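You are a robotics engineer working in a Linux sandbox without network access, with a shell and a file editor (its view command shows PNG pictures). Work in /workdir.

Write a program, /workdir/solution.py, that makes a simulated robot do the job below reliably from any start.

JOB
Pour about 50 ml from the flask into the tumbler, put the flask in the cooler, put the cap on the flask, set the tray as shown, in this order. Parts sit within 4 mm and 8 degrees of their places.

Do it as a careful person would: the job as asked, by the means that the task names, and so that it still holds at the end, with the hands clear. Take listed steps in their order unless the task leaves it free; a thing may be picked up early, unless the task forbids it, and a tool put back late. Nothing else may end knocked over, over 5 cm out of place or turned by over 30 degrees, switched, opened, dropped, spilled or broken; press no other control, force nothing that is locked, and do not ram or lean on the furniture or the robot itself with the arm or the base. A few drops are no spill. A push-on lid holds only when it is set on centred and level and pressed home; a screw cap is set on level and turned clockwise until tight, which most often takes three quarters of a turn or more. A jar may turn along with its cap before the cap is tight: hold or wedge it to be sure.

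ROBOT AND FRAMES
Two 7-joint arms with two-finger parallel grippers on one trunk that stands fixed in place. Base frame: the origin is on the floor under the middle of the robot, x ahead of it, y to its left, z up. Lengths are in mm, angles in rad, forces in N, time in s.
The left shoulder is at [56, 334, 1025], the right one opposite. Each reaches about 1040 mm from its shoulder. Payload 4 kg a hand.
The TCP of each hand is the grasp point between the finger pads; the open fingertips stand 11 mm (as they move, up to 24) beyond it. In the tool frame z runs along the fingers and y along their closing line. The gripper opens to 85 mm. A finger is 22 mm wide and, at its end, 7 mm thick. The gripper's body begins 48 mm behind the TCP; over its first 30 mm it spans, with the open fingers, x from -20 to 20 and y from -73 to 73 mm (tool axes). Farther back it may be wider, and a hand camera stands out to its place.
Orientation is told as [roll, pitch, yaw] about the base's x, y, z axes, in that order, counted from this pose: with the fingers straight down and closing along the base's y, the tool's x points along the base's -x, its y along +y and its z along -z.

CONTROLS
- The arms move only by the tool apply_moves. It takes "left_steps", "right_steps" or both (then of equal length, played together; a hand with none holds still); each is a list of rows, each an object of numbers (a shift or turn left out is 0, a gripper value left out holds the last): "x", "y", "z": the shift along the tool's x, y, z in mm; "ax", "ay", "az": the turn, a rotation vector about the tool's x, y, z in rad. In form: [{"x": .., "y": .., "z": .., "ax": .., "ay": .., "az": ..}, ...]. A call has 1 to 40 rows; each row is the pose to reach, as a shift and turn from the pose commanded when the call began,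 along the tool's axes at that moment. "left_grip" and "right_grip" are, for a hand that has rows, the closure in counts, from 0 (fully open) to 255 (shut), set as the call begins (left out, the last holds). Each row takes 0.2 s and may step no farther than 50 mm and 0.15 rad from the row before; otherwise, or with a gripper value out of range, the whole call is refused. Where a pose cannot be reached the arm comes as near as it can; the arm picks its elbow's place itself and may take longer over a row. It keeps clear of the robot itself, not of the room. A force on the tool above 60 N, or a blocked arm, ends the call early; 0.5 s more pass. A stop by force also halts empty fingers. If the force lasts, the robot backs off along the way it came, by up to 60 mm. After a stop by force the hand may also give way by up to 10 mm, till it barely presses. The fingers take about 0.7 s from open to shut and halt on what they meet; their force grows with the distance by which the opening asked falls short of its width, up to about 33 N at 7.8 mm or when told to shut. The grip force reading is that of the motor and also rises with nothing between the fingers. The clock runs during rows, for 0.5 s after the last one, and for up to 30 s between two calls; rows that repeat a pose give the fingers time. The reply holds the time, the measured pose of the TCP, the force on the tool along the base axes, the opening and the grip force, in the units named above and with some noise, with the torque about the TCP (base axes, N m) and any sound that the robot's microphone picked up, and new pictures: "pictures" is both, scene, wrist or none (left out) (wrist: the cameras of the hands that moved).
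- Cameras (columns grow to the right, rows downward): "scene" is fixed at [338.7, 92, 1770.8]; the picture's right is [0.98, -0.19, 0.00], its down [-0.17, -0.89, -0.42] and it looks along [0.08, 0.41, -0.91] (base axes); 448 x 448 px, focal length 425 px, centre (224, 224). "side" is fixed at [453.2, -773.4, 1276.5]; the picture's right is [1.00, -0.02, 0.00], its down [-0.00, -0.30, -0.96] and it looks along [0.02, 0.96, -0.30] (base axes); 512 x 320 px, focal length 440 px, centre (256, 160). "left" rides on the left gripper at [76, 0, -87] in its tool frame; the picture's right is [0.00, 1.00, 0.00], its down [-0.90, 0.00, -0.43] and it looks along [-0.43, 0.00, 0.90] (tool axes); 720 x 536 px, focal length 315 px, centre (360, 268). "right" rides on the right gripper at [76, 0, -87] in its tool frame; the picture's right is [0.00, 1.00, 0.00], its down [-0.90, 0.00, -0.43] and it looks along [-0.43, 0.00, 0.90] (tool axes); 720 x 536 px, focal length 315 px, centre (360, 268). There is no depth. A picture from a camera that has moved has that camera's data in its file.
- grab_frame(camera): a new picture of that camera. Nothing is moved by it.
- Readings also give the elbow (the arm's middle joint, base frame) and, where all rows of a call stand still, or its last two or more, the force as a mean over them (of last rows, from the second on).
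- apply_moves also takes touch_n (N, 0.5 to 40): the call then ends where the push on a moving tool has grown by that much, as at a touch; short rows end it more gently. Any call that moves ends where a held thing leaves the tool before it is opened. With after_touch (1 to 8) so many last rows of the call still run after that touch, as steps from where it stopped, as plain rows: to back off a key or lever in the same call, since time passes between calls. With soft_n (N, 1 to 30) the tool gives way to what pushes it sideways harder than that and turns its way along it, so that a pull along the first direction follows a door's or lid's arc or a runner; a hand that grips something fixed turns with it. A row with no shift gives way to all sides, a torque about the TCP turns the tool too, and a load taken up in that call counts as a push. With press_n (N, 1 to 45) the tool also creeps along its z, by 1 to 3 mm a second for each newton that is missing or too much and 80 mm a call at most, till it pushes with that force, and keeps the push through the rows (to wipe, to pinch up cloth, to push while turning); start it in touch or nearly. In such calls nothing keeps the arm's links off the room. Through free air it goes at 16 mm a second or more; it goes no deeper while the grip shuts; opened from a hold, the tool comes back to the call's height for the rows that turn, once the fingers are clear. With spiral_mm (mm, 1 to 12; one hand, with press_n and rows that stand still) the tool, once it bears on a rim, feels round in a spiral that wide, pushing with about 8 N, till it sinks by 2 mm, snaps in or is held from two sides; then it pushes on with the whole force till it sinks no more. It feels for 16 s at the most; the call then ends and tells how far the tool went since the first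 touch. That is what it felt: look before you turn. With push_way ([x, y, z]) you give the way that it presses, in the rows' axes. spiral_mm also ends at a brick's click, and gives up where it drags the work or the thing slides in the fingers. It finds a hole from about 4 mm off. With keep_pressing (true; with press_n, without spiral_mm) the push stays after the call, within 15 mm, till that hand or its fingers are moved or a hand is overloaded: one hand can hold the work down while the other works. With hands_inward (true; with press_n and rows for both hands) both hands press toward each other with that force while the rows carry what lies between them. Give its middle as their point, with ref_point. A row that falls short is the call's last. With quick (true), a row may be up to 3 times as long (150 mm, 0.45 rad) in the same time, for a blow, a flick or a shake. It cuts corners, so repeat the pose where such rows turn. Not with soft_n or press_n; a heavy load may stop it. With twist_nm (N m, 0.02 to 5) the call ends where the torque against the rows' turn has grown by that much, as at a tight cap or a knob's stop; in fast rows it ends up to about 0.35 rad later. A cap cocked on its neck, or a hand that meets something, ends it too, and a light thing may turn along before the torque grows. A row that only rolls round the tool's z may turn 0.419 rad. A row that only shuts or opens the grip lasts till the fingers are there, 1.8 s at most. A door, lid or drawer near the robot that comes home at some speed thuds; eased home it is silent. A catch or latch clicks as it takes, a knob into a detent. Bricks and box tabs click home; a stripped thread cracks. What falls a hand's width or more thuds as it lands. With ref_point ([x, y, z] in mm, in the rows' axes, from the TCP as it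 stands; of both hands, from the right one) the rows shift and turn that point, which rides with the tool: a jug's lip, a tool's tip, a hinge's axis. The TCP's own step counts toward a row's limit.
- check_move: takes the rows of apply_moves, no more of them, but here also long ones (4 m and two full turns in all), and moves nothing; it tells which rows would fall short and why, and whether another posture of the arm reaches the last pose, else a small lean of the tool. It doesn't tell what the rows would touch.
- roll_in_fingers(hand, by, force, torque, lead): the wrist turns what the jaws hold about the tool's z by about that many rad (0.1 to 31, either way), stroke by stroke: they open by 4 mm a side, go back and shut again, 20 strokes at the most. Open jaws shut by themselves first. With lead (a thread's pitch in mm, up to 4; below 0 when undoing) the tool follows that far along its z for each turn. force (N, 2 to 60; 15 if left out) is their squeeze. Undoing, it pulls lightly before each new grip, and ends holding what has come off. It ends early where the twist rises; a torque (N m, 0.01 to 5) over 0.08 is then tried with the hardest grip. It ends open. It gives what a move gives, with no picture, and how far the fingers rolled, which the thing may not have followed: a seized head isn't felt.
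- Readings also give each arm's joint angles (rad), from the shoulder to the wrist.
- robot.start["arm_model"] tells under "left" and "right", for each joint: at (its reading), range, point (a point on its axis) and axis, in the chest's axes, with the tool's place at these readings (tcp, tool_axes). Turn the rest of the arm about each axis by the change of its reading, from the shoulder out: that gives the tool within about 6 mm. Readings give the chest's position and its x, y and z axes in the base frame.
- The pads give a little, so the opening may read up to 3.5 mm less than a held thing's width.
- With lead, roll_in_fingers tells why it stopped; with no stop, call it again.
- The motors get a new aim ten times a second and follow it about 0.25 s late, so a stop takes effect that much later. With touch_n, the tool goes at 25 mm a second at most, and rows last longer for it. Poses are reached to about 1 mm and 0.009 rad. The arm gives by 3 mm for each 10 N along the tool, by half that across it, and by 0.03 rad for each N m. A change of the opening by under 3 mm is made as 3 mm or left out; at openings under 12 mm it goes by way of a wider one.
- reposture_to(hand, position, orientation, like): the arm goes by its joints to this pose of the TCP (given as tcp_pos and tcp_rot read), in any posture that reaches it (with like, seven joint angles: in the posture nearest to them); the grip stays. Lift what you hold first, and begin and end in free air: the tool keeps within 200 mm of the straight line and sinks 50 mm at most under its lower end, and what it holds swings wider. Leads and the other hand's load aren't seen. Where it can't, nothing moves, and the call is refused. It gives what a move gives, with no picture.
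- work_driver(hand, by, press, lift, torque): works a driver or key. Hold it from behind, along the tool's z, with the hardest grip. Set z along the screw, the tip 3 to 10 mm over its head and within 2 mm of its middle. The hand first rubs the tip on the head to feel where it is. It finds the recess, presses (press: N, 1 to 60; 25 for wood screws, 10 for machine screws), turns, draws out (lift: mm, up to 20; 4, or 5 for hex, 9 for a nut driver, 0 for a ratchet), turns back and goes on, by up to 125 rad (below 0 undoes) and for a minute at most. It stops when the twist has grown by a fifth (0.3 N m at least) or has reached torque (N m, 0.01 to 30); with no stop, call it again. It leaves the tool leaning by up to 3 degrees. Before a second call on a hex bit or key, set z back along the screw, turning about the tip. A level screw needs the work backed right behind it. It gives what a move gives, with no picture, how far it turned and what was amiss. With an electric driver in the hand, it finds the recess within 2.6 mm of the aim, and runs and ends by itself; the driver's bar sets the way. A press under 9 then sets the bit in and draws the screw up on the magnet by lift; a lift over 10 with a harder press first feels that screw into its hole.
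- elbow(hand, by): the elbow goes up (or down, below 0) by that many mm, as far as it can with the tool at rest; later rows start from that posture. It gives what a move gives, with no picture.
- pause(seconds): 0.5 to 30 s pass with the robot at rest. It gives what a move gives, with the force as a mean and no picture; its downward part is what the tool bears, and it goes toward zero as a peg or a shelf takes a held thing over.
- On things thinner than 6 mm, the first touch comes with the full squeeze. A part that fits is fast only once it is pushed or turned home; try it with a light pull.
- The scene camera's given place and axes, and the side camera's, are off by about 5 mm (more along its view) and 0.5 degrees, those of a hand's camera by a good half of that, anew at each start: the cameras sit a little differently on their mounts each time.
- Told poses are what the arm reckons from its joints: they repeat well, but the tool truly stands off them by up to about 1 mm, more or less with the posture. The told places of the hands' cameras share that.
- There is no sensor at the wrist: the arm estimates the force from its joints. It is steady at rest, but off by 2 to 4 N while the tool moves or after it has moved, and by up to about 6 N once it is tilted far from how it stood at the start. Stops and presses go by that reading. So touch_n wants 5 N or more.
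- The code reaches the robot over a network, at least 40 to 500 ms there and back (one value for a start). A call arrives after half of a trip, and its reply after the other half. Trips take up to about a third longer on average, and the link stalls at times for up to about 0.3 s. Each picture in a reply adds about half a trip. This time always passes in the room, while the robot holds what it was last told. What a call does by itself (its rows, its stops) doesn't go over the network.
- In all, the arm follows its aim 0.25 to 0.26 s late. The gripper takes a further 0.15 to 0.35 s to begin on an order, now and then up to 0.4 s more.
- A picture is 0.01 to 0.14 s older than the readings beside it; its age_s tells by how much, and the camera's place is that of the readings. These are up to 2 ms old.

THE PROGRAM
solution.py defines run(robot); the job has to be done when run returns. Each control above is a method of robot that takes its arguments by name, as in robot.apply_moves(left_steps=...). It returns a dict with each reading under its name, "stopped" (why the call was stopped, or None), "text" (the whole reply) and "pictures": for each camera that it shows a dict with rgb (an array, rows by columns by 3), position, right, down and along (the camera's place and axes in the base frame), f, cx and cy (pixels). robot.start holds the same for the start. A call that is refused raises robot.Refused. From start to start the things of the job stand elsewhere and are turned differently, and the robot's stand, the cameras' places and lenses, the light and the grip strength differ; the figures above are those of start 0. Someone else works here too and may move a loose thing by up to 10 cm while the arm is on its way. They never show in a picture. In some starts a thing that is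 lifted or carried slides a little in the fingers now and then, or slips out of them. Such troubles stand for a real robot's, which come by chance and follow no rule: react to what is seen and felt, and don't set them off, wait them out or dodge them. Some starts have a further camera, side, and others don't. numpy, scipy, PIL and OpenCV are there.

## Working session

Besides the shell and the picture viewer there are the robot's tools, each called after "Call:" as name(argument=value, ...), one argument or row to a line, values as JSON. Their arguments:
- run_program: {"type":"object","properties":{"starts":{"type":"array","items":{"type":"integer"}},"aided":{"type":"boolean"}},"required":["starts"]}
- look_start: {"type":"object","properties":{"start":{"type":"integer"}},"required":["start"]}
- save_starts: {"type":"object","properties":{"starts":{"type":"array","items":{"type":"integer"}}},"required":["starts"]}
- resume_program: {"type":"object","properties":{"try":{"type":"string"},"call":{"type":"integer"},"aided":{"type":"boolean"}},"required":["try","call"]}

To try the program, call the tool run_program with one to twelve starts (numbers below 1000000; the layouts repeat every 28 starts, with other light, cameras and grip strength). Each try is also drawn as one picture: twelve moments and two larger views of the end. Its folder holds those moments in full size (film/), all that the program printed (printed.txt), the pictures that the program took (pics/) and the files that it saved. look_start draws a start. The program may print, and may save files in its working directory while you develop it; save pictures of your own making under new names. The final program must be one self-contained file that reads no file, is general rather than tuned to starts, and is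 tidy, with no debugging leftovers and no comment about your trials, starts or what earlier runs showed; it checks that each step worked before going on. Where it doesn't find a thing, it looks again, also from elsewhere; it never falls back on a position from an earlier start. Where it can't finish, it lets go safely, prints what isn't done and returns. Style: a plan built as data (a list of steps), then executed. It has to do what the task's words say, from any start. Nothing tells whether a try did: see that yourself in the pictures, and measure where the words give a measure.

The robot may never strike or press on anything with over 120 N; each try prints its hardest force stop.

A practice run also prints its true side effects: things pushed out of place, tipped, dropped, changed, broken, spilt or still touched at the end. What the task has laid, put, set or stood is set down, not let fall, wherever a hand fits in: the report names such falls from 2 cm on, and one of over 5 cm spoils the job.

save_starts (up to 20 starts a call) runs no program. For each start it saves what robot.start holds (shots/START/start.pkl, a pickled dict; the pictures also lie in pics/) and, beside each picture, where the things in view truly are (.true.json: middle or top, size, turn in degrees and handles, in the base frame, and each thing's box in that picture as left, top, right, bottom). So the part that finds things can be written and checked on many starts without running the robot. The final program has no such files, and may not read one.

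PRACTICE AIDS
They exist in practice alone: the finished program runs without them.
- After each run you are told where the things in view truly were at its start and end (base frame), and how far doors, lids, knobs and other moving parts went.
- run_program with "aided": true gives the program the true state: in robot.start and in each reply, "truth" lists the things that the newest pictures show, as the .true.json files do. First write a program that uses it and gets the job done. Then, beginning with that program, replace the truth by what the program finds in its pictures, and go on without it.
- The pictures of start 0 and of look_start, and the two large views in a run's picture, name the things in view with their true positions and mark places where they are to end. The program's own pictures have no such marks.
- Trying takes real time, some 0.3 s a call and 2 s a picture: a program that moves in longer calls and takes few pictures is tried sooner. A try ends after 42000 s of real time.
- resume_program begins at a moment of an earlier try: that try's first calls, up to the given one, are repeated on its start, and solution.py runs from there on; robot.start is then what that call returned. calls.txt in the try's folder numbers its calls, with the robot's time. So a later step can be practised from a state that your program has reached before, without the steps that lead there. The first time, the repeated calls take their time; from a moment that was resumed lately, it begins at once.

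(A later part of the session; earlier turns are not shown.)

```bash
cd /workdir && wc -l src/*.py && cat src/a_geom.py src/b_shapes.py
```

```text
  236 src/a_geom.py
  106 src/b_shapes.py
  226 src/c_fit.py
  130 src/d_find.py
  270 src/e_motion.py
  185 src/f_scene.py
  317 src/g_job.py
  150 src/h_pour.py
   53 src/z_plan.py
 1673 total
import contextlib
import functools
import itertools
from typing import NamedTuple

import cv2
import numpy as np
from scipy.spatial.transform import Rotation

# ---------------------------------------------------------------- geometry

TABLE = 740.0
UP = np.array([0.0, 0.0, 1.0])


def unit(v):
    return v / (np.linalg.norm(v, axis=-1, keepdims=True) + 1e-12)


def wrap(angle):
    return (angle + np.pi) % (2 * np.pi) - np.pi


def frame(pos=(0, 0, 0), rot=(0, 0, 0)):
    """A 4 x 4 pose from a position and a rotation vector or matrix."""
    pose = np.eye(4)
    rot = np.asarray(rot, float)
    pose[:3, :3] = rot if rot.ndim == 2 else cv2.Rodrigues(rot)[0]
    pose[:3, 3] = pos
    return pose


def upright(x, y, z, yaw=0.0):
    return frame((x, y, z), (0, 0, yaw))


def inverse(pose):
    return np.linalg.inv(pose)


def apply(pose, points):
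    return np.asarray(points, float) @ pose[:3, :3].T + pose[:3, 3]


def unapply(pose, points):
    return (np.asarray(points, float) - pose[:3, 3]) @ pose[:3, :3]


def shifted(pose, by):
    return frame(by) @ pose


def raised(pose, height):
    return shifted(pose, UP * height)


def turned(pose, rotvec, pivot):
    return frame(pivot, rotvec) @ frame(-np.asarray(pivot)) @ pose


def rotvec_of(matrix):
    return Rotation.from_matrix(matrix[:3, :3]).as_rotvec()


def yaw_of(pose):
    return np.arctan2(pose[1, 0], pose[0, 0])


def tilt_of(pose):
    return np.arccos(np.clip(pose[2, 2], -1, 1))


def gap(a, b):
    return np.linalg.norm(a[:3, 3] - b[:3, 3])


class Prism:
    """A rounded rectangle (half sides `half`, corner radius `r`) drawn out from z0 to z1.

    With no sides it is a cylinder or cone, with no radius a box, with a `wall` hollow.
    `edges` names the lines that show in a picture: t top, i inner top, f inner foot,
    b bottom, s sides. In capitals they show only where a dark wall meets a bright level face.
    d is the rim of a dark top. They show only to an eye that is off the axis by an angle within `seen`.
    """

    def __init__(self, z0, z1, r=0.0, r_top=None, half=(0, 0), wall=None, at=(0, 0), rot=(0, 0, 0),
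                 lift=0.0, edges="tbs", clear=False, seen=(0, 4)):
        self.z0, self.z1, self.r = z0, z1, r
        self.slope = 0.0 if r_top is None else (r_top - r) / (z1 - z0)
        self.half = np.array(half, float)
        self.wall, self.edges, self.clear, self.seen = wall, edges, clear, seen
        self.pose = frame((*at, lift), rot)
        self.middle = apply(self.pose, (0, 0, (z0 + z1) / 2))
        self.reach = np.hypot(np.hypot(*half) + max(r, r_top or 0), (z1 - z0) / 2)
        self.core, self.normal = self._contour()

    def _contour(self):
        core, normal = [], []
        signs = np.array([(1, 1), (-1, 1), (-1, -1), (1, -1), (1, 1)])
        for k in range(4):
            a, b = signs[k] * self.half, signs[k + 1] * self.half
            count = int(np.ceil(self.r ** 0.5 * 2.5))
            for t in (np.arange(count) + 0.5) / max(count, 1):
                core.append(a)
                normal.append((k + t) * np.pi / 2)
            count = int(np.linalg.norm(b - a) ** 0.7 * 0.9)
            for t in (np.arange(count) + 0.5) / max(count, 1):
                core.append(a + t * (b - a))
                normal.append((k + 1) * np.pi / 2)
        normal = np.array(normal)
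        return np.c_[core, np.zeros(len(core))], np.c_[np.cos(normal), np.sin(normal), 0 * normal]

    def radius(self, z):
        return self.r + self.slope * (z - self.z0)

    def ring(self, z, inset=0.0):
        return self.core + self.normal * (self.radius(z) - inset) + UP * z

    def outside(self, p):
        qx, qy = np.abs(p[..., 0]) - self.half[0], np.abs(p[..., 1]) - self.half[1]
        flat = np.hypot(np.maximum(qx, 0), np.maximum(qy, 0)) + np.minimum(np.maximum(qx, qy), 0)
        return flat - self.radius(np.clip(p[..., 2], self.z0, self.z1))

    def distance(self, points):
        """Signed distance of points (in the owner's frame) from the solid."""
        p = unapply(self.pose, points)
        side = self.outside(p)
        if self.wall:
            side = np.maximum(side, -side - self.wall)
        end = np.maximum(self.z0 - p[..., 2], p[..., 2] - self.z1)
        return np.hypot(np.maximum(side, 0), np.maximum(end, 0)) + np.minimum(np.maximum(side, end), 0)

    def hides(self, points, eye, margin):
        """Which points the solid, grown by margin, hides from the eye."""
        p = unapply(self.pose, points)
        d = unapply(self.pose, eye) - p
        dz = np.where(np.abs(d[:, 2]) < 1e-6, 1e-6, d[:, 2])
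        ta, tb = (self.z0 - margin - p[:, 2]) / dz, (self.z1 + margin - p[:, 2]) / dz
        t0, t1 = np.maximum(np.minimum(ta, tb), 0), np.minimum(np.maximum(ta, tb), 1)
        flat = np.hypot(d[:, 0], d[:, 1]) + 1e-9
        nearest = -(p[:, 0] * d[:, 0] + p[:, 1] * d[:, 1]) / flat ** 2
        span = (np.hypot(*self.half) + margin + 1) / flat
        lo, hi = np.clip(nearest - span, t0, t1), np.clip(nearest + span, t0, t1)
        t = np.c_[t0, t1, lo[:, None] + (hi - lo)[:, None] * np.linspace(0, 1, 9 if self.half.any() else 3)]
        side = self.outside(p[:, None] + t[..., None] * d[:, None])
        hit = (t1 > t0) & (side.min(1) < margin)
        return hit & (side.max(1) > -self.wall - margin) if self.wall else hit

    def lines(self, eye):
        """Rows of (point, tangent, way to the brighter side or 0) on the lines seen from the eye."""
        eye = unapply(self.pose, eye)
        if not self.seen[0] <= np.arctan2(np.hypot(*eye[:2]), eye[2] - self.z1) <= self.seen[1]:
            return np.zeros((0, 9))
        along = np.cross(UP, self.normal)
        out = []
        for code in self.edges.replace("s", ""):
            inner, top = code in "iIfF", code in "tTiId"
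            p = self.ring(self.z1 if top else self.z0, self.wall if inner else 0)
            outward = -self.normal if inner else self.normal
            facing = ((outward - UP * self.slope) * unit(eye - p)).sum(1)
            if code.isupper():
                keep, bright = facing > 0.12, -outward if top else outward
            else:
                open_end = eye[2] > self.z1 if top else eye[2] < self.z0
                keep, bright = (facing > 0) | open_end | self.clear, outward * (code == "d")
            out.append(np.c_[p, along, bright][keep])
        if "s" in self.edges:
            count = max(2, int((self.z1 - self.z0) ** 0.7))
            z = self.z0 + (np.arange(count) + 0.5) / count * (self.z1 - self.z0)
            for corner in {(sx * self.half[0], sy * self.half[1]) for sx in (1, -1) for sy in (1, -1)}:
                d = eye[:2] - corner
                cosine = self.radius(eye[2]) / np.linalg.norm(d)
                for sign in (1, -1) if abs(cosine) < 0.98 else ():
                    angle = np.arctan2(d[1], d[0]) + sign * np.arccos(cosine)
                    n = np.array([np.cos(angle), np.sin(angle), 0])
                    if (n[:2] * corner >= 0).all():
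                        p = np.array([*corner, 0]) + n * self.radius(z)[:, None] + UP * z[:, None]
                        out.append(np.c_[p, 0 * p + unit(UP + n * self.slope), 0 * p])
        rows = np.vstack(out + [np.zeros((0, 9))])
        rot = self.pose[:3, :3].T
        return np.c_[apply(self.pose, rows[:, :3]), rows[:, 3:6] @ rot, rows[:, 6:] @ rot]

    def skin(self, spacing):
        """Points spread over the outer wall."""
        ring = np.arange(0, len(self.core), max(1, int(spacing / 3)))
        heights = np.linspace(self.z0, self.z1, int((self.z1 - self.z0) / spacing) + 2)
        return apply(self.pose, np.vstack([self.ring(z)[ring] for z in heights]))


class Body:
    """A rigid thing made of prisms, and where it is."""

    def __init__(self, kind, parts, pose):
        self.kind, self.parts, self.pose = kind, parts, pose

    @property
    def pos(self):
        return self.pose[:3, 3]

    def at(self, pose):
        return Body(self.kind, self.parts, pose)

    def distance(self, points, within=30.0):
        """Distance of each point from the body, capped at `within`."""
        p = unapply(self.pose, points)
        out = np.full(p.shape[:-1], within)
        for part in self.parts:
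            near = ((p - part.middle) ** 2).sum(-1) < (part.reach + within) ** 2
            if near.any():
                out[near] = np.minimum(out[near], part.distance(p[near]))
        return out

    def hides(self, points, eye, margin):
        p, eye = unapply(self.pose, points), unapply(self.pose, eye)
        ray = unit(p - eye)
        hidden = np.zeros(len(p), bool)
        for part in self.parts:
            to = part.middle - eye
            near = (to @ to - (ray @ to) ** 2 < (part.reach + 3) ** 2) & ~hidden
            if not part.clear and near.any():
                hidden[near] = part.hides(p[near], eye, margin)
        return hidden

    def lines(self, eye, others=()):
        """The body's lines in the base frame, without what it or the others hide."""
        local_eye = unapply(self.pose, eye)
        rows = np.vstack([part.lines(local_eye) for part in self.parts])
        rot = self.pose[:3, :3].T
        rows = np.c_[apply(self.pose, rows[:, :3]), rows[:, 3:6] @ rot, rows[:, 6:] @ rot]
        rows = rows[~self.hides(rows[:, :3], eye, -0.25)]
        for other in others:
            rows = rows[~other.hides(rows[:, :3], eye, 1.5)]
        return rows

    def skin(self, spacing=9.0):
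        return np.vstack([part.skin(spacing) for part in self.parts])


# ---------------------------------------------------------------- the things and the hand

FLOOR = 8.0
SEATS = {"near saucer": (-98.0, -41.0), "far saucer": (-98.0, 41.0), "pot": (100.0, -40.0),
         "picks": (115.0, 48.0), "cooler": (52.0, 40.0), "near tube": (-37.0, -24.0),
         "far tube": (-37.0, 24.0), "handle": (0.0, 0.0)}
LEG = 68.0


def tray_parts():
    parts = [Prism(0, FLOOR, half=(145, 90), edges=""),
             Prism(FLOOR, 17, half=(145, 90), wall=5, edges="tIF"),
             Prism(FLOOR, 40, half=(31, 31), wall=3, at=SEATS["cooler"], edges="t"),
             Prism(FLOOR, 20, 17.7, wall=3.4, at=SEATS["picks"], edges="TIFB")]
    parts += [Prism(FLOOR, 13, 34.4, wall=4.5, at=SEATS[seat], edges="TIFB")
              for seat in ("near saucer", "far saucer", "pot")]
    parts += [Prism(FLOOR, 36, 8.85, wall=4.95, at=SEATS[seat], edges="tisb") for seat in ("near tube", "far tube")]
    parts += [Prism(FLOOR, 26, 9.95, wall=4.5, at=(0, y), edges="ti") for y in (-LEG, LEG)]
    return parts


def rod(a, b, r=0.0, **shape):
    """A prism from a to b, which differ in y and z only."""
    a, b = np.array(a, float), np.array(b, float)
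    return Prism(0, np.linalg.norm(b - a), r, at=a[:2], lift=a[2],
                 rot=(np.arctan2(a[1] - b[1], b[2] - a[2]), 0, 0), **shape)


def handle_parts():
    parts = [rod((0, -42, 165), (0, 42, 165), 10.3)]
    for side in (1, -1):
        bend = [(0, side * (44 + 24 * np.cos(a)), 141 + 24 * np.sin(a)) for a in np.linspace(0, np.pi / 2, 5)]
        parts.append(Prism(0, 141, 4.7, at=(0, side * LEG), edges="sb"))
        parts += [rod(a, b, 4.7, edges="s") for a, b in zip(bend, bend[1:])]
    return parts


SHAPES = {
    "tray": tray_parts(),
    "neighbours": [Prism(0, 50, half=(150, 300), at=(-650, 0)), Prism(0, 140, half=(150, 300), at=(640, 0)),
                   Prism(0, 280, half=(150, 120), at=(640, 180)), Prism(0, 900, half=(800, 50), at=(0, 305))],
    "unexplored": [Prism(0, 185, half=(700, 400)), Prism(0, 280, half=(700, 150), at=(0, 340))]
    + [Prism(0, 280, half=(150, 150), at=(x, 200)) for x in (-610, 610)],
    "table": [Prism(-20, 0, 30, half=(430, 195), edges="t")],
    "leaflet": [rod((0, 0.5, 0.5), (0, 134, 264.5), half=(210, 0.5)),
                Prism(0, 240, half=(208, 32), at=(0, 160), edges=""), Prism(0, 120, half=(208, 32), at=(0, 96), edges="")],
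    "flask": [Prism(0, 90, 9, half=(16, 16), edges="", clear=True), Prism(90, 116, 27, 14, edges="", clear=True),
              Prism(116, 138, 14, edges="", clear=True), Prism(115, 116, 13.9, edges="d", clear=True, seen=(0, 0.25)),
              Prism(87, 88, 9, half=(16, 16), edges="t", clear=True, seen=(0, 0.25))],
    "flask from above": [Prism(87, 88, 9, half=(16, 16), edges="t", clear=True),
                         Prism(115, 116, 13.9, edges="t", clear=True), Prism(137, 138, 14, edges="t", clear=True)],
    "juice": [Prism(-1, 0, 7.5, half=(16, 16), edges="d", clear=True)],
    "saucer": [Prism(0, 12, 28.7, edges="bs"), Prism(12, 15.6, 28.7, wall=3.3, edges="tI")],
    "cup": [Prism(0, 67.6, 22.6, 27, edges="tbs")],
    "tumbler": [Prism(0, 57, 22.6, 26.2, edges="", clear=True), Prism(57, 65.6, 26.5, wall=0.3, edges="tb", clear=True),
                Prism(65.6, 68, 26.7, edges="", clear=True)],
    "pot": [Prism(0, 36, 28.5, wall=3.1, edges="tisb")],
    "lid": [Prism(0, 6.5, 25, edges=""), Prism(6.5, 11.4, 28.6), Prism(11.4, 19, 5.8, edges="s"),
            Prism(19, 30, 8.6, edges="ts")],
    "picks": [Prism(0, 39.3, 13.5, edges="tsb"), Prism(39.3, 58, 8, edges="")],
    "cap": [Prism(0, 16.5, 18.4)],
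    "stirrer": [Prism(0, 88, 3.25, edges="sb"), Prism(88, 106.4, 6.1)],
    "handle": handle_parts(),
    "block": [Prism(0, 32, half=(38, 85))],
}


def make(kind, pose):
    return Body(kind, SHAPES[kind], pose)


def filled_flask(pose, level):
    """The glass hardly shows: the flask is known by its neck from above, and else by the top of its juice."""
    juice = Prism(level - 1, level, 7.5, half=(16, 16), edges="d", clear=True, seen=(0.25, 4))
    return Body("flask", SHAPES["flask"] + [juice], pose)


def fingertip(opening):
    """How far the fingertips stand beyond the TCP."""
    return 11 + 57 * (np.sqrt(1 - (opening / 114 - 0.1045) ** 2) - 0.767)


@functools.cache
def hand_parts(opening):
    """The gripper as its own camera sees it, in the tool frame."""
    tip, y = fingertip(opening), opening / 2
    parts = [Prism(-100, -47, half=(9, 22), edges=""), Prism(-100, -68, half=(15, 42), edges="")]
    for side in (1, -1):
        parts += [Prism(tip - 37.5, tip, half=(11, 3.5), at=(0, side * (y + 3.5))),
                  Prism(tip - 38, tip - 6, half=(9, 3.5), at=(0, side * (y + 10.5)), edges=""),
                  Prism(tip - 51, tip - 36, half=(14, 14), at=(0, side * (y + 16)), edges=""),
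                  rod((0, side * (y + 24), tip - 44), (0, side * (54 + y * 0.27), -70 - y * 0.45), half=(14, 7), edges=""),
                  rod((0, side * (y + 7), tip - 40), (0, side * 13, -84), half=(19.5, 7), edges="")]
    return parts


@functools.cache
def hand_skin(opening):
    """Points on the gripper, its camera and the wrist, in the tool frame."""
    gripper = [part.skin(7.0) for part in hand_parts(opening)]
    rear = [Prism(-119, -82, half=(14, 19), at=(-41, 0)), Prism(-113, -81, half=(17, 13), at=(84, 0)),
            Prism(-125, -105, half=(17, 6), at=(52, 0)), Prism(-166, -138, half=(22, 46), at=(58, 0)),
            Prism(-230, -100, 39), Prism(-355, -230, 50)]
    return np.vstack(gripper + [part.skin(14.0) for part in rear])
```

```bash
cd /workdir && cat src/c_fit.py src/d_find.py
```

```text
# ---------------------------------------------------------------- fitting shapes to pictures

CLOUD = np.vstack([np.zeros(6), np.random.default_rng(0).uniform(-1, 1, (1500, 6))])


def tool_pose(reading, hand):
    rot = Rotation.from_euler("xyz", reading[hand + "_tcp_rot"]).as_matrix() @ np.diag([-1.0, 1.0, -1.0])
    return frame(reading[hand + "_tcp_pos"], rot)


class Camera:
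    """What is learnt about a camera: the error of its mount, and the table's colour in its pictures."""

    def __init__(self):
        self.mount, self.grey = np.eye(4), None


class View:
    """A picture with its camera's place, and the hand that stands in it."""

    def __init__(self, picture, camera, hand=None):
        self.rgb = np.asarray(picture["rgb"])
        self.smooth = cv2.GaussianBlur(np.sqrt(self.rgb.astype(np.float32) / 255), (0, 0), 0.7)
        axes = np.array([picture[k] for k in ("right", "down", "along")], float).T
        self.told = frame(picture["position"], Rotation.from_matrix(axes).as_matrix())
        self.camera, self.hand = camera, hand
        self.f, self.centre = picture["f"], np.array([picture["cx"], picture["cy"]]) - 0.5

    def tones(self):
        """Lightness, red less green and green less blue, all as logarithms."""
        r, g, b = np.moveaxis(2 * np.log(self.smooth + 0.02), -1, 0)
        return np.dstack([(r + g + b) / 3, r - g, g - b])

    def slopes(self):
        """How each colour changes toward the right and downward."""
        soft = cv2.GaussianBlur(self.smooth, (0, 0), 1.0)
        return [cv2.Sobel(soft, cv2.CV_32F, dx, 1 - dx, scale=1 / 8) for dx in (1, 0)]

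    @property
    def pose(self):
        return self.told @ self.camera.mount

    @property
    def eye(self):
        return self.pose[:3, 3]

    def project(self, points):
        p = unapply(self.pose, points)
        return self.centre + self.f * p[..., :2] / np.maximum(p[..., 2:], 1e-3)

    def shows(self, pixels, border=3):
        return ((pixels > border) & (pixels < np.array(self.rgb.shape[1::-1]) - 1 - border)).all(-1)

    def uncovered(self, bodies):
        """1 for the pixels that neither the hand nor these bodies cover."""
        mask = np.ones(self.rgb.shape[:2], np.uint8)
        for body in list(bodies) + ([self.hand] if self.hand else []):
            for part in body.parts:
                points = apply(body.pose, part.skin(20.0))
                pixels = self.project(points[unapply(self.pose, points)[:, 2] > 15])
                if len(pixels) > 2 and not part.clear:
                    cv2.fillConvexPoly(mask, cv2.convexHull(pixels.astype(np.int32)), 0)
        return np.pad(cv2.erode(mask, np.ones((5, 5)))[1:-1, 1:-1], 1).astype(np.float32)

    def sample(self, image, pixels):
        pixels = pixels.astype(np.float32)
        return cv2.remap(image, pixels[..., 0], pixels[..., 1], cv2.INTER_LINEAR, borderMode=cv2.BORDER_REPLICATE)


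class Trace:
    """A body's lines in one view, with the strength of the picture's edges across them."""

    STEP = 0.5

    def __init__(self, view, body, others, reach, select=None):
        rows = body.lines(view.eye, list(others) + ([view.hand] if view.hand else []))
        if select:
            rows = rows[select(rows)]
        rows = rows[view.shows(view.project(rows[:, :3]))]
        self.view, self.points = view, rows[:, :3]
        self.pixels = view.project(self.points)
        along = unit(view.project(self.points + rows[:, 3:6] * 0.1) - self.pixels)
        self.normal = along[:, ::-1] * (1, -1)
        self.bright = np.sign(((view.project(self.points + rows[:, 6:] * 0.1) - self.pixels) * self.normal).sum(1))
        camera = view.pose
        p = unapply(camera, self.points)
        slope = np.c_[self.normal, -(self.normal * p[:, :2]).sum(1) / p[:, 2]] * view.f / p[:, 2:]
        self.push = slope @ camera[:3, :3].T
        self.scale = view.f / p[:, 2]
        count = int(np.ceil(reach / self.STEP)) + 2
        self.offsets = np.arange(-count, count + 1) * self.STEP
        self.strength = np.zeros((len(rows), len(self.offsets)))
        if len(rows):
            line = self.pixels[:, None] + self.offsets[:, None] * self.normal[:, None]
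            profile = sum(view.sample(view.smooth, line + along[:, None] * k) for k in (-1, 0, 1)) / 3
            change = np.gradient(profile, self.STEP, axis=1)
            light = change.mean(-1)
            strength = np.sqrt(light ** 2 + 4 * change.var(-1))
            self.strength = np.where(self.bright[:, None] * light < 0, 0, strength)

    def __len__(self):
        return len(self.points)

    def jacobian(self, pivot):
        """Pixels across each line for a shift of the body and for a turn about the pivot."""
        return np.c_[self.push, np.cross(self.points - pivot, self.push)]

    def match(self, spread):
        """Offset and weight of the likeliest edge across each point."""
        s = self.strength
        peak = (s[:, 1:-1] >= s[:, :-2]) & (s[:, 1:-1] > s[:, 2:])
        merit = peak * np.minimum(s[:, 1:-1], 0.04) * np.exp(-0.5 * (self.offsets[1:-1] / spread) ** 2)
        best = merit.argmax(1) + 1
        a, b, c = (s[np.arange(len(s)), best + k] for k in (-1, 0, 1))
        offset = self.offsets[best] + self.STEP * np.clip(0.5 * (a - c) / (a - 2 * b + c - 1e-9), -1, 1)
        return offset, (merit.max(1) > 0) * np.clip((b - 0.004) / 0.012, 0, 1)


def solve_step(jacobian, offset, weight, sigma, so_far, spread):
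    """A robust least-squares step, with each value drawn back to 0 as by its sigma."""
    prior = 1 / np.maximum(sigma, 1e-7) ** 2
    step = np.zeros(len(sigma))
    for _ in range(4):
        w = weight / (1 + ((offset - jacobian @ step) / (0.5 * spread)) ** 2) ** 2
        normal = (jacobian.T * w) @ jacobian + np.diag(prior)
        step = np.linalg.solve(normal, jacobian.T @ (w * offset) - prior * so_far)
    return step, normal


def support(traces):
    """The share of the traced points that have an edge close by."""
    found = 0.0
    for trace in traces:
        offset, weight = trace.match(1.5)
        found += (weight * np.exp(-0.5 * (offset / 0.9) ** 2)).sum()
    return found / (sum(map(len, traces)) + 8)


def fit(body, views, sigma, others=(), axes=np.eye(3), pivot=None, reach=4.0):
    """Move a body onto the edges in the views; gives it and its support.

    sigma tells how far it may shift along and turn about the axes (through the pivot).
    """
    pivot = body.pos if pivot is None else pivot
    sigma, total = np.array(sigma, float), np.zeros(6)
    free = sigma > 0
    basis = np.kron(np.eye(2), axes)[:, free]
    start = body.pose
    scales = [view.f / np.linalg.norm(view.eye - body.pos) for view in views]
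    for spread in (None, 2.0, 1.5, 1.0, 1.0, 0.8):
        traces = [Trace(view, body, others, 1.5 * reach * scale if spread is None else 4)
                  for view, scale in zip(views, scales)]
        traces = [trace for trace in traces if len(trace) > 3]
        if not traces:
            return body, 0.0
        jacobians = [trace.jacobian(pivot + axes @ total[:3]) @ basis for trace in traces]
        if spread is None:
            total[free] = best_guess(traces, jacobians, sigma[free], reach)
        else:
            offset, weight = np.hstack([trace.match(spread) for trace in traces])
            total[free] += solve_step(np.vstack(jacobians), offset, weight, sigma[free], total[free], spread)[0]
        body = body.at(shifted(turned(start, axes @ total[3:], pivot), axes @ total[:3]))
    return body, support([Trace(trace.view, body, others, 3) for trace in traces])


def best_guess(traces, jacobians, sigma, reach):
    """The step, out of a cloud of steps, that puts the lines on the strongest edges."""
    lever = np.sqrt((np.vstack(jacobians) ** 2).mean(0)) / np.mean([trace.scale.mean() for trace in traces])
    span = np.minimum(2 * sigma, reach / np.maximum(1.5 * lever, 1e-6))
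    steps = CLOUD[:, :len(sigma)] * span
    merit = -0.01 * ((steps / sigma) ** 2).sum(1) * sum(map(len, traces))
    for trace, jacobian in zip(traces, jacobians):
        s = np.clip(trace.strength / 0.03, 0, 1)
        s = cv2.GaussianBlur(s.astype(np.float32), (0, 1), 1.5)
        every = max(1, len(trace) // 150)
        index = np.clip(np.rint((steps @ jacobian[::every].T - trace.offsets[0]) / trace.STEP), 0, s.shape[1] - 1)
        merit += every * s[np.arange(0, len(s), every), index.astype(int)].sum(1)
    return steps[merit.argmax()]


def slid(body, view, axes, pinch):
    """The held body where its lines lie best on the edges, of all ways to slide and turn between the pads."""
    trace = Trace(view, body, (), 0)
    every = len(trace) // 130 + 1
    points, (nx, ny) = trace.points[::every], trace.normal[::every].T[..., None].astype(np.float32)
    shifts = np.mgrid[-7:7.1:0.5, 0:1, -20:6:0.7].reshape(3, -1).T
    best = -1.0, body
    for tilt in np.arange(-0.2, 0.21, 0.0125) if len(points) else ():
        turn = turned(np.eye(4), axes[:, 1] * tilt, pinch)
        pixels = view.project(apply(turn, points) + (shifts @ axes.T)[:, None])
        dx, dy = (view.sample(slope, pixels) for slope in view.slopes)
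        edge = np.abs(dx * nx + dy * ny) - np.abs(dx * ny - dy * nx)
        merit = np.clip(edge.mean(-1) / 0.008, 0, 1).mean(1)
        merit -= 0.006 * np.abs(shifts[:, 0]) + 0.002 * np.abs(shifts[:, 2]) + 0.25 * abs(tilt)
        best = max(best, (merit.max(), body.at(shifted(turn @ body.pose, axes @ shifts[merit.argmax()]))), key=lambda b: b[0])
    return best[1]


def calibrate(tray, views):
    """Fit the tray and the mounts of the cameras together; gives the tray and its support."""
    cameras = list(dict.fromkeys(view.camera for view in views))
    sigma = np.r_[4, 4, 0.01, 0.001, 0.001, 0.03, [3, 3, 3, 0.006, 0.006, 0.006] * len(cameras),
                  [0.3, 0.3, 0.3, 0.0005, 0.0005, 0.0005] * len(views)]
    total = np.zeros(len(sigma))
    for spread in (7, 6, 5, 4, 3, 2, 1.5, 1, 1):
        jacobians, matches = [], []
        for i, view in enumerate(views):
            trace = Trace(view, tray, (), 2 * spread)
            jacobian = np.zeros((len(trace), len(sigma) // 6, 6))
            own = 1 + cameras.index(view.camera)
            jacobian[:, 0] = trace.jacobian(tray.pos)
            jacobian[:, own] = -trace.jacobian(view.eye) @ np.kron(np.eye(2), view.pose[:3, :3])
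            jacobian[:, 1 + len(cameras) + i] = jacobian[:, own]
            jacobians.append(jacobian.reshape(-1, len(sigma)))
            matches.append(trace.match(spread))
        step = solve_step(np.vstack(jacobians), *np.hstack(matches), sigma, total, spread)[0]
        total += step
        steps = step.reshape(-1, 2, 3)
        tray = tray.at(shifted(turned(tray.pose, steps[0, 1], tray.pos), steps[0, 0]))
        for pose, change in zip([camera.mount for camera in cameras] + [view.told for view in views], steps[1:]):
            pose[:] = pose @ frame(*change)
    return tray, support([Trace(view, tray, (), 3) for view in views])


# ---------------------------------------------------------------- finding things by their colours

CELL = 2.0
# The range of each tone, counted from the table's.
COLOURS = {"grey": ((-0.55, 0.28), (-0.05, 0.05), (-0.07, 0.06)),
           "white": ((0.3, 2.0), (-0.04, 0.1), (-0.12, 0.08)),
           "bamboo": ((-0.5, 0.8), (0.13, 0.33), (0.16, 0.48)),
           "brown": ((-1.1, 0.1), (0.17, 0.58), (-0.06, 0.22)),
           "red": ((-1.5, -0.15), (0.22, 3.0), (-0.06, 0.45)),
           "wine": ((-4.0, -0.45), (0.03, 3.0), (-0.07, 0.25)),
           "blue": ((-4.0, 0.3), (-4.0, 0.05), (-3.0, -0.22)),
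           "mint": ((-0.2, 0.9), (-0.22, -0.06), (-0.1, 0.08)),
           "yellow": ((-1.3, 0.8), (0.12, 0.5), (0.5, 5.0))}
SOFTNESS = np.array([0.15, 0.04, 0.05], np.float32)


def patch(inner, outer, half=(0, 0), at=(0, 0)):
    """Level points that lie between two distances from a point or from a rectangle's rim."""
    step = 1.0 if max(half) < 50 else CELL
    x, y = np.meshgrid(*(np.arange(-h - max(outer, 0), h + max(outer, 0) + 0.1, step) for h in half))
    distance = Prism(0, 1, half=half).outside(np.dstack([x, y, 0 * x]))
    return np.dstack([x, y])[(distance >= inner) & (distance <= outer)] + at


# What tells each kind: (colour, weight, height, where).
SIGNS = {
    "tray": [("bamboo", 1, 12, patch(-90, -3, (145, 90))), ("bamboo", -1, 12, patch(6, 26, (145, 90)))],
    "table": [("grey", 1, 0, patch(-30, -4, (460, 225))), ("grey", -1, 0, patch(2, 12, (460, 225)))],
    "leaflet": [("white", 0.5, 8, patch(-9, 0, (208, 4), (0, 6))), ("white", -0.5, 0, patch(-9, 0, (208, 4), (0, -8))),
                ("white", 0.5, 60, np.vstack([patch(-9, 0, (4, 20), (x, 30)) for x in (-204, 204)])),
                ("white", -0.5, 60, np.vstack([patch(-9, 0, (4, 20), (x, 30)) for x in (-218, 218)]))],
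    "block": [("bamboo", 1, 32, patch(-40, -2, (38, 85))), ("bamboo", -0.7, 32, patch(12, 22, (38, 85))),
              ("brown", 0.5, 170, patch(-9, 0, (6, 38), (-18, 0)))],
    "saucer": [("brown", 1, 14, patch(0, 27)), ("brown", -1, 14, patch(33, 38))],
    "lid": [("brown", 1, 11, patch(0, 27)), ("brown", -1, 11, patch(33, 38))],
    "cup": [("blue", 1, 60, patch(23, 26)), ("blue", -0.7, 68, patch(30, 35))],
    "tumbler": [("red", 1.6, 61, patch(26, 27)), ("red", -1, 61, patch(32, 36))],
    "pot": [("mint", 1.2, 35, patch(26, 28)), ("mint", -0.7, 36, patch(32, 36))],
    "picks": [("white", 1.4, 38, patch(11.5, 13)), ("white", -0.7, 39, patch(17, 21)), ("white", -0.7, 50, patch(0, 6))],
    "cap": [("white", 1, 16, patch(0, 17)), ("white", -1, 16, patch(22, 27))],
    "juice": [("wine", 1, 0, patch(0, 22)), ("wine", -0.7, 0, patch(32, 38)), ("grey", -0.4, 0, patch(0, 22)),
              ("grey", 0.4, 0, patch(38, 46))],
    "stirrer": [("yellow", 1.2, 100, patch(0, 4.5)), ("yellow", -1, 100, patch(9, 13))],
}


def learn_grey(views, spots=None):
    """Take the table's colour from these spots on it, or else from the brighter pixels."""
    for camera in {view.camera for view in views}:
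        tones = []
        for view in (view for view in views if view.camera is camera):
            free = view.uncovered(())
            if spots is None:
                low, high = np.percentile(view.tones[..., 0], (60, 85))
                tones.append(view.tones[(view.tones[..., 0] > low) & (view.tones[..., 0] < high) & (free > 0)])
            else:
                pixels = view.project(spots)[None]
                tones.append(view.sample(view.tones, pixels)[view.sample(free, pixels) > 0.9])
        camera.grey = np.median(np.vstack(tones), axis=0)


def likeness(view, colour):
    low, high = np.array(COLOURS[colour], np.float32).T + view.camera.grey
    return np.clip(0.5 + np.minimum(view.tones - low, high - view.tones) / SOFTNESS, 0, 1).prod(-1)


def search(kind, views, middle, half, yaws=(0.0,), covers=(), count=1):
    """The best (merit, body) by colour, within `half` of the pose `middle` and turned from it by one of the yaws."""
    rim = int(max(np.linalg.norm(sign[3], axis=1).max() for sign in SIGNS[kind]) / CELL) + 2
    x, y = np.meshgrid(*(np.arange(-int(h / CELL) - rim, int(h / CELL) + rim + 1) * CELL for h in half))
    free = [view.uncovered(covers) for view in views]
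    alike = {colour: [likeness(view, colour) * mask for view, mask in zip(views, free)]
             for colour in {sign[0] for sign in SIGNS[kind]}}
    layers = {}
    for colour, height in {(sign[0], sign[2]) for sign in SIGNS[kind]}:
        pixels = [view.project(apply(middle, np.dstack([x, y, 0 * x + height]))) for view in views]
        layers[colour, height] = [sum(view.sample(image, where) for view, image, where in zip(views, images, pixels))
                                  for images in (alike[colour], free)]
    merit = np.zeros((len(yaws), *x.shape), np.float32)
    for i, yaw in enumerate(yaws):
        for colour, weight, height, points in SIGNS[kind]:
            cells = np.rint(points @ upright(0, 0, 0, yaw)[:2, :2].T / CELL).astype(int) + rim
            kernel = np.zeros((2 * rim + 1,) * 2, np.float32)
            np.add.at(kernel, (cells[:, 1], cells[:, 0]), 1 / len(cells))
            hits, seen = (cv2.filter2D(layer, -1, kernel) for layer in layers[colour, height])
            merit[i] += weight * hits / (seen + 0.2)
    inner = np.s_[rim:-rim, rim:-rim]
    best, turn, x, y = merit.max(0)[inner], merit.argmax(0)[inner], x[inner], y[inner]
    taken = np.zeros(best.shape, np.uint8)
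    for body in covers:
        cells = (unapply(middle, apply(body.pose, body.skin(20.0)))[:, :2] - (x[0, 0], y[0, 0])) / CELL
        cv2.fillConvexPoly(taken, cv2.convexHull(cells.astype(np.int32)), 1)
    best[cv2.dilate(taken, np.ones((9, 9))) > 0] = -9
    out = []
    for _ in range(count):
        at = np.unravel_index(best.argmax(), best.shape)
        out.append((float(best[at]), make(kind, middle @ upright(x[at], y[at], 0, yaws[turn[at]]))))
        best[np.hypot(x - x[at], y - y[at]) < rim * CELL * 0.7] = -9
    return out


def best_views(body, views, others, count=4):
    """The views that show most of a body."""
    def shown(view):
        points = body.lines(view.eye, [*others, view.hand] if view.hand else others)[:, :3]
        return view.shows(view.project(points)).sum() / np.linalg.norm(view.eye - body.pos)
    return sorted(views, key=shown, reverse=True)[:count]


def candidates(kind, views, middle, half, others):
    """(merit by colour, support by edges, body) for the likeliest places of a thing that stands on `middle`'s plane."""
    turns = {"block": np.arange(48) * np.pi / 24}.get(kind, (0.0,))
    if kind == "juice":
        found = [(merit, body.at(body.pose @ upright(0, 0, 0, yaw))) for level in (40, 52, 64, 76)
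                 for merit, body in search(kind, views, raised(middle, level), half, turns, others, 2)
                 for yaw in (0, 0.52, 1.05)]
    else:
        found = search(kind, views, middle, half, turns, others, 5)
    sigma = (5, 5, 6 if kind == "juice" else 0, 0, 0, {"juice": 0.15, "block": 0.05}.get(kind, 0))
    out = []
    for merit, body in found:
        if merit > 0.25:
            chosen = best_views(body, views, others)
            body, backing = fit(body, chosen, sigma, others, reach=7.0)
            rival = {"saucer": "lid", "lid": "saucer"}.get(kind)
            if not rival or fit(make(rival, body.pose), chosen, sigma, others)[1] < backing:
                out.append((merit, backing, body))
    return sorted(out, key=lambda choice: -choice[0] - 2 * choice[1])
```

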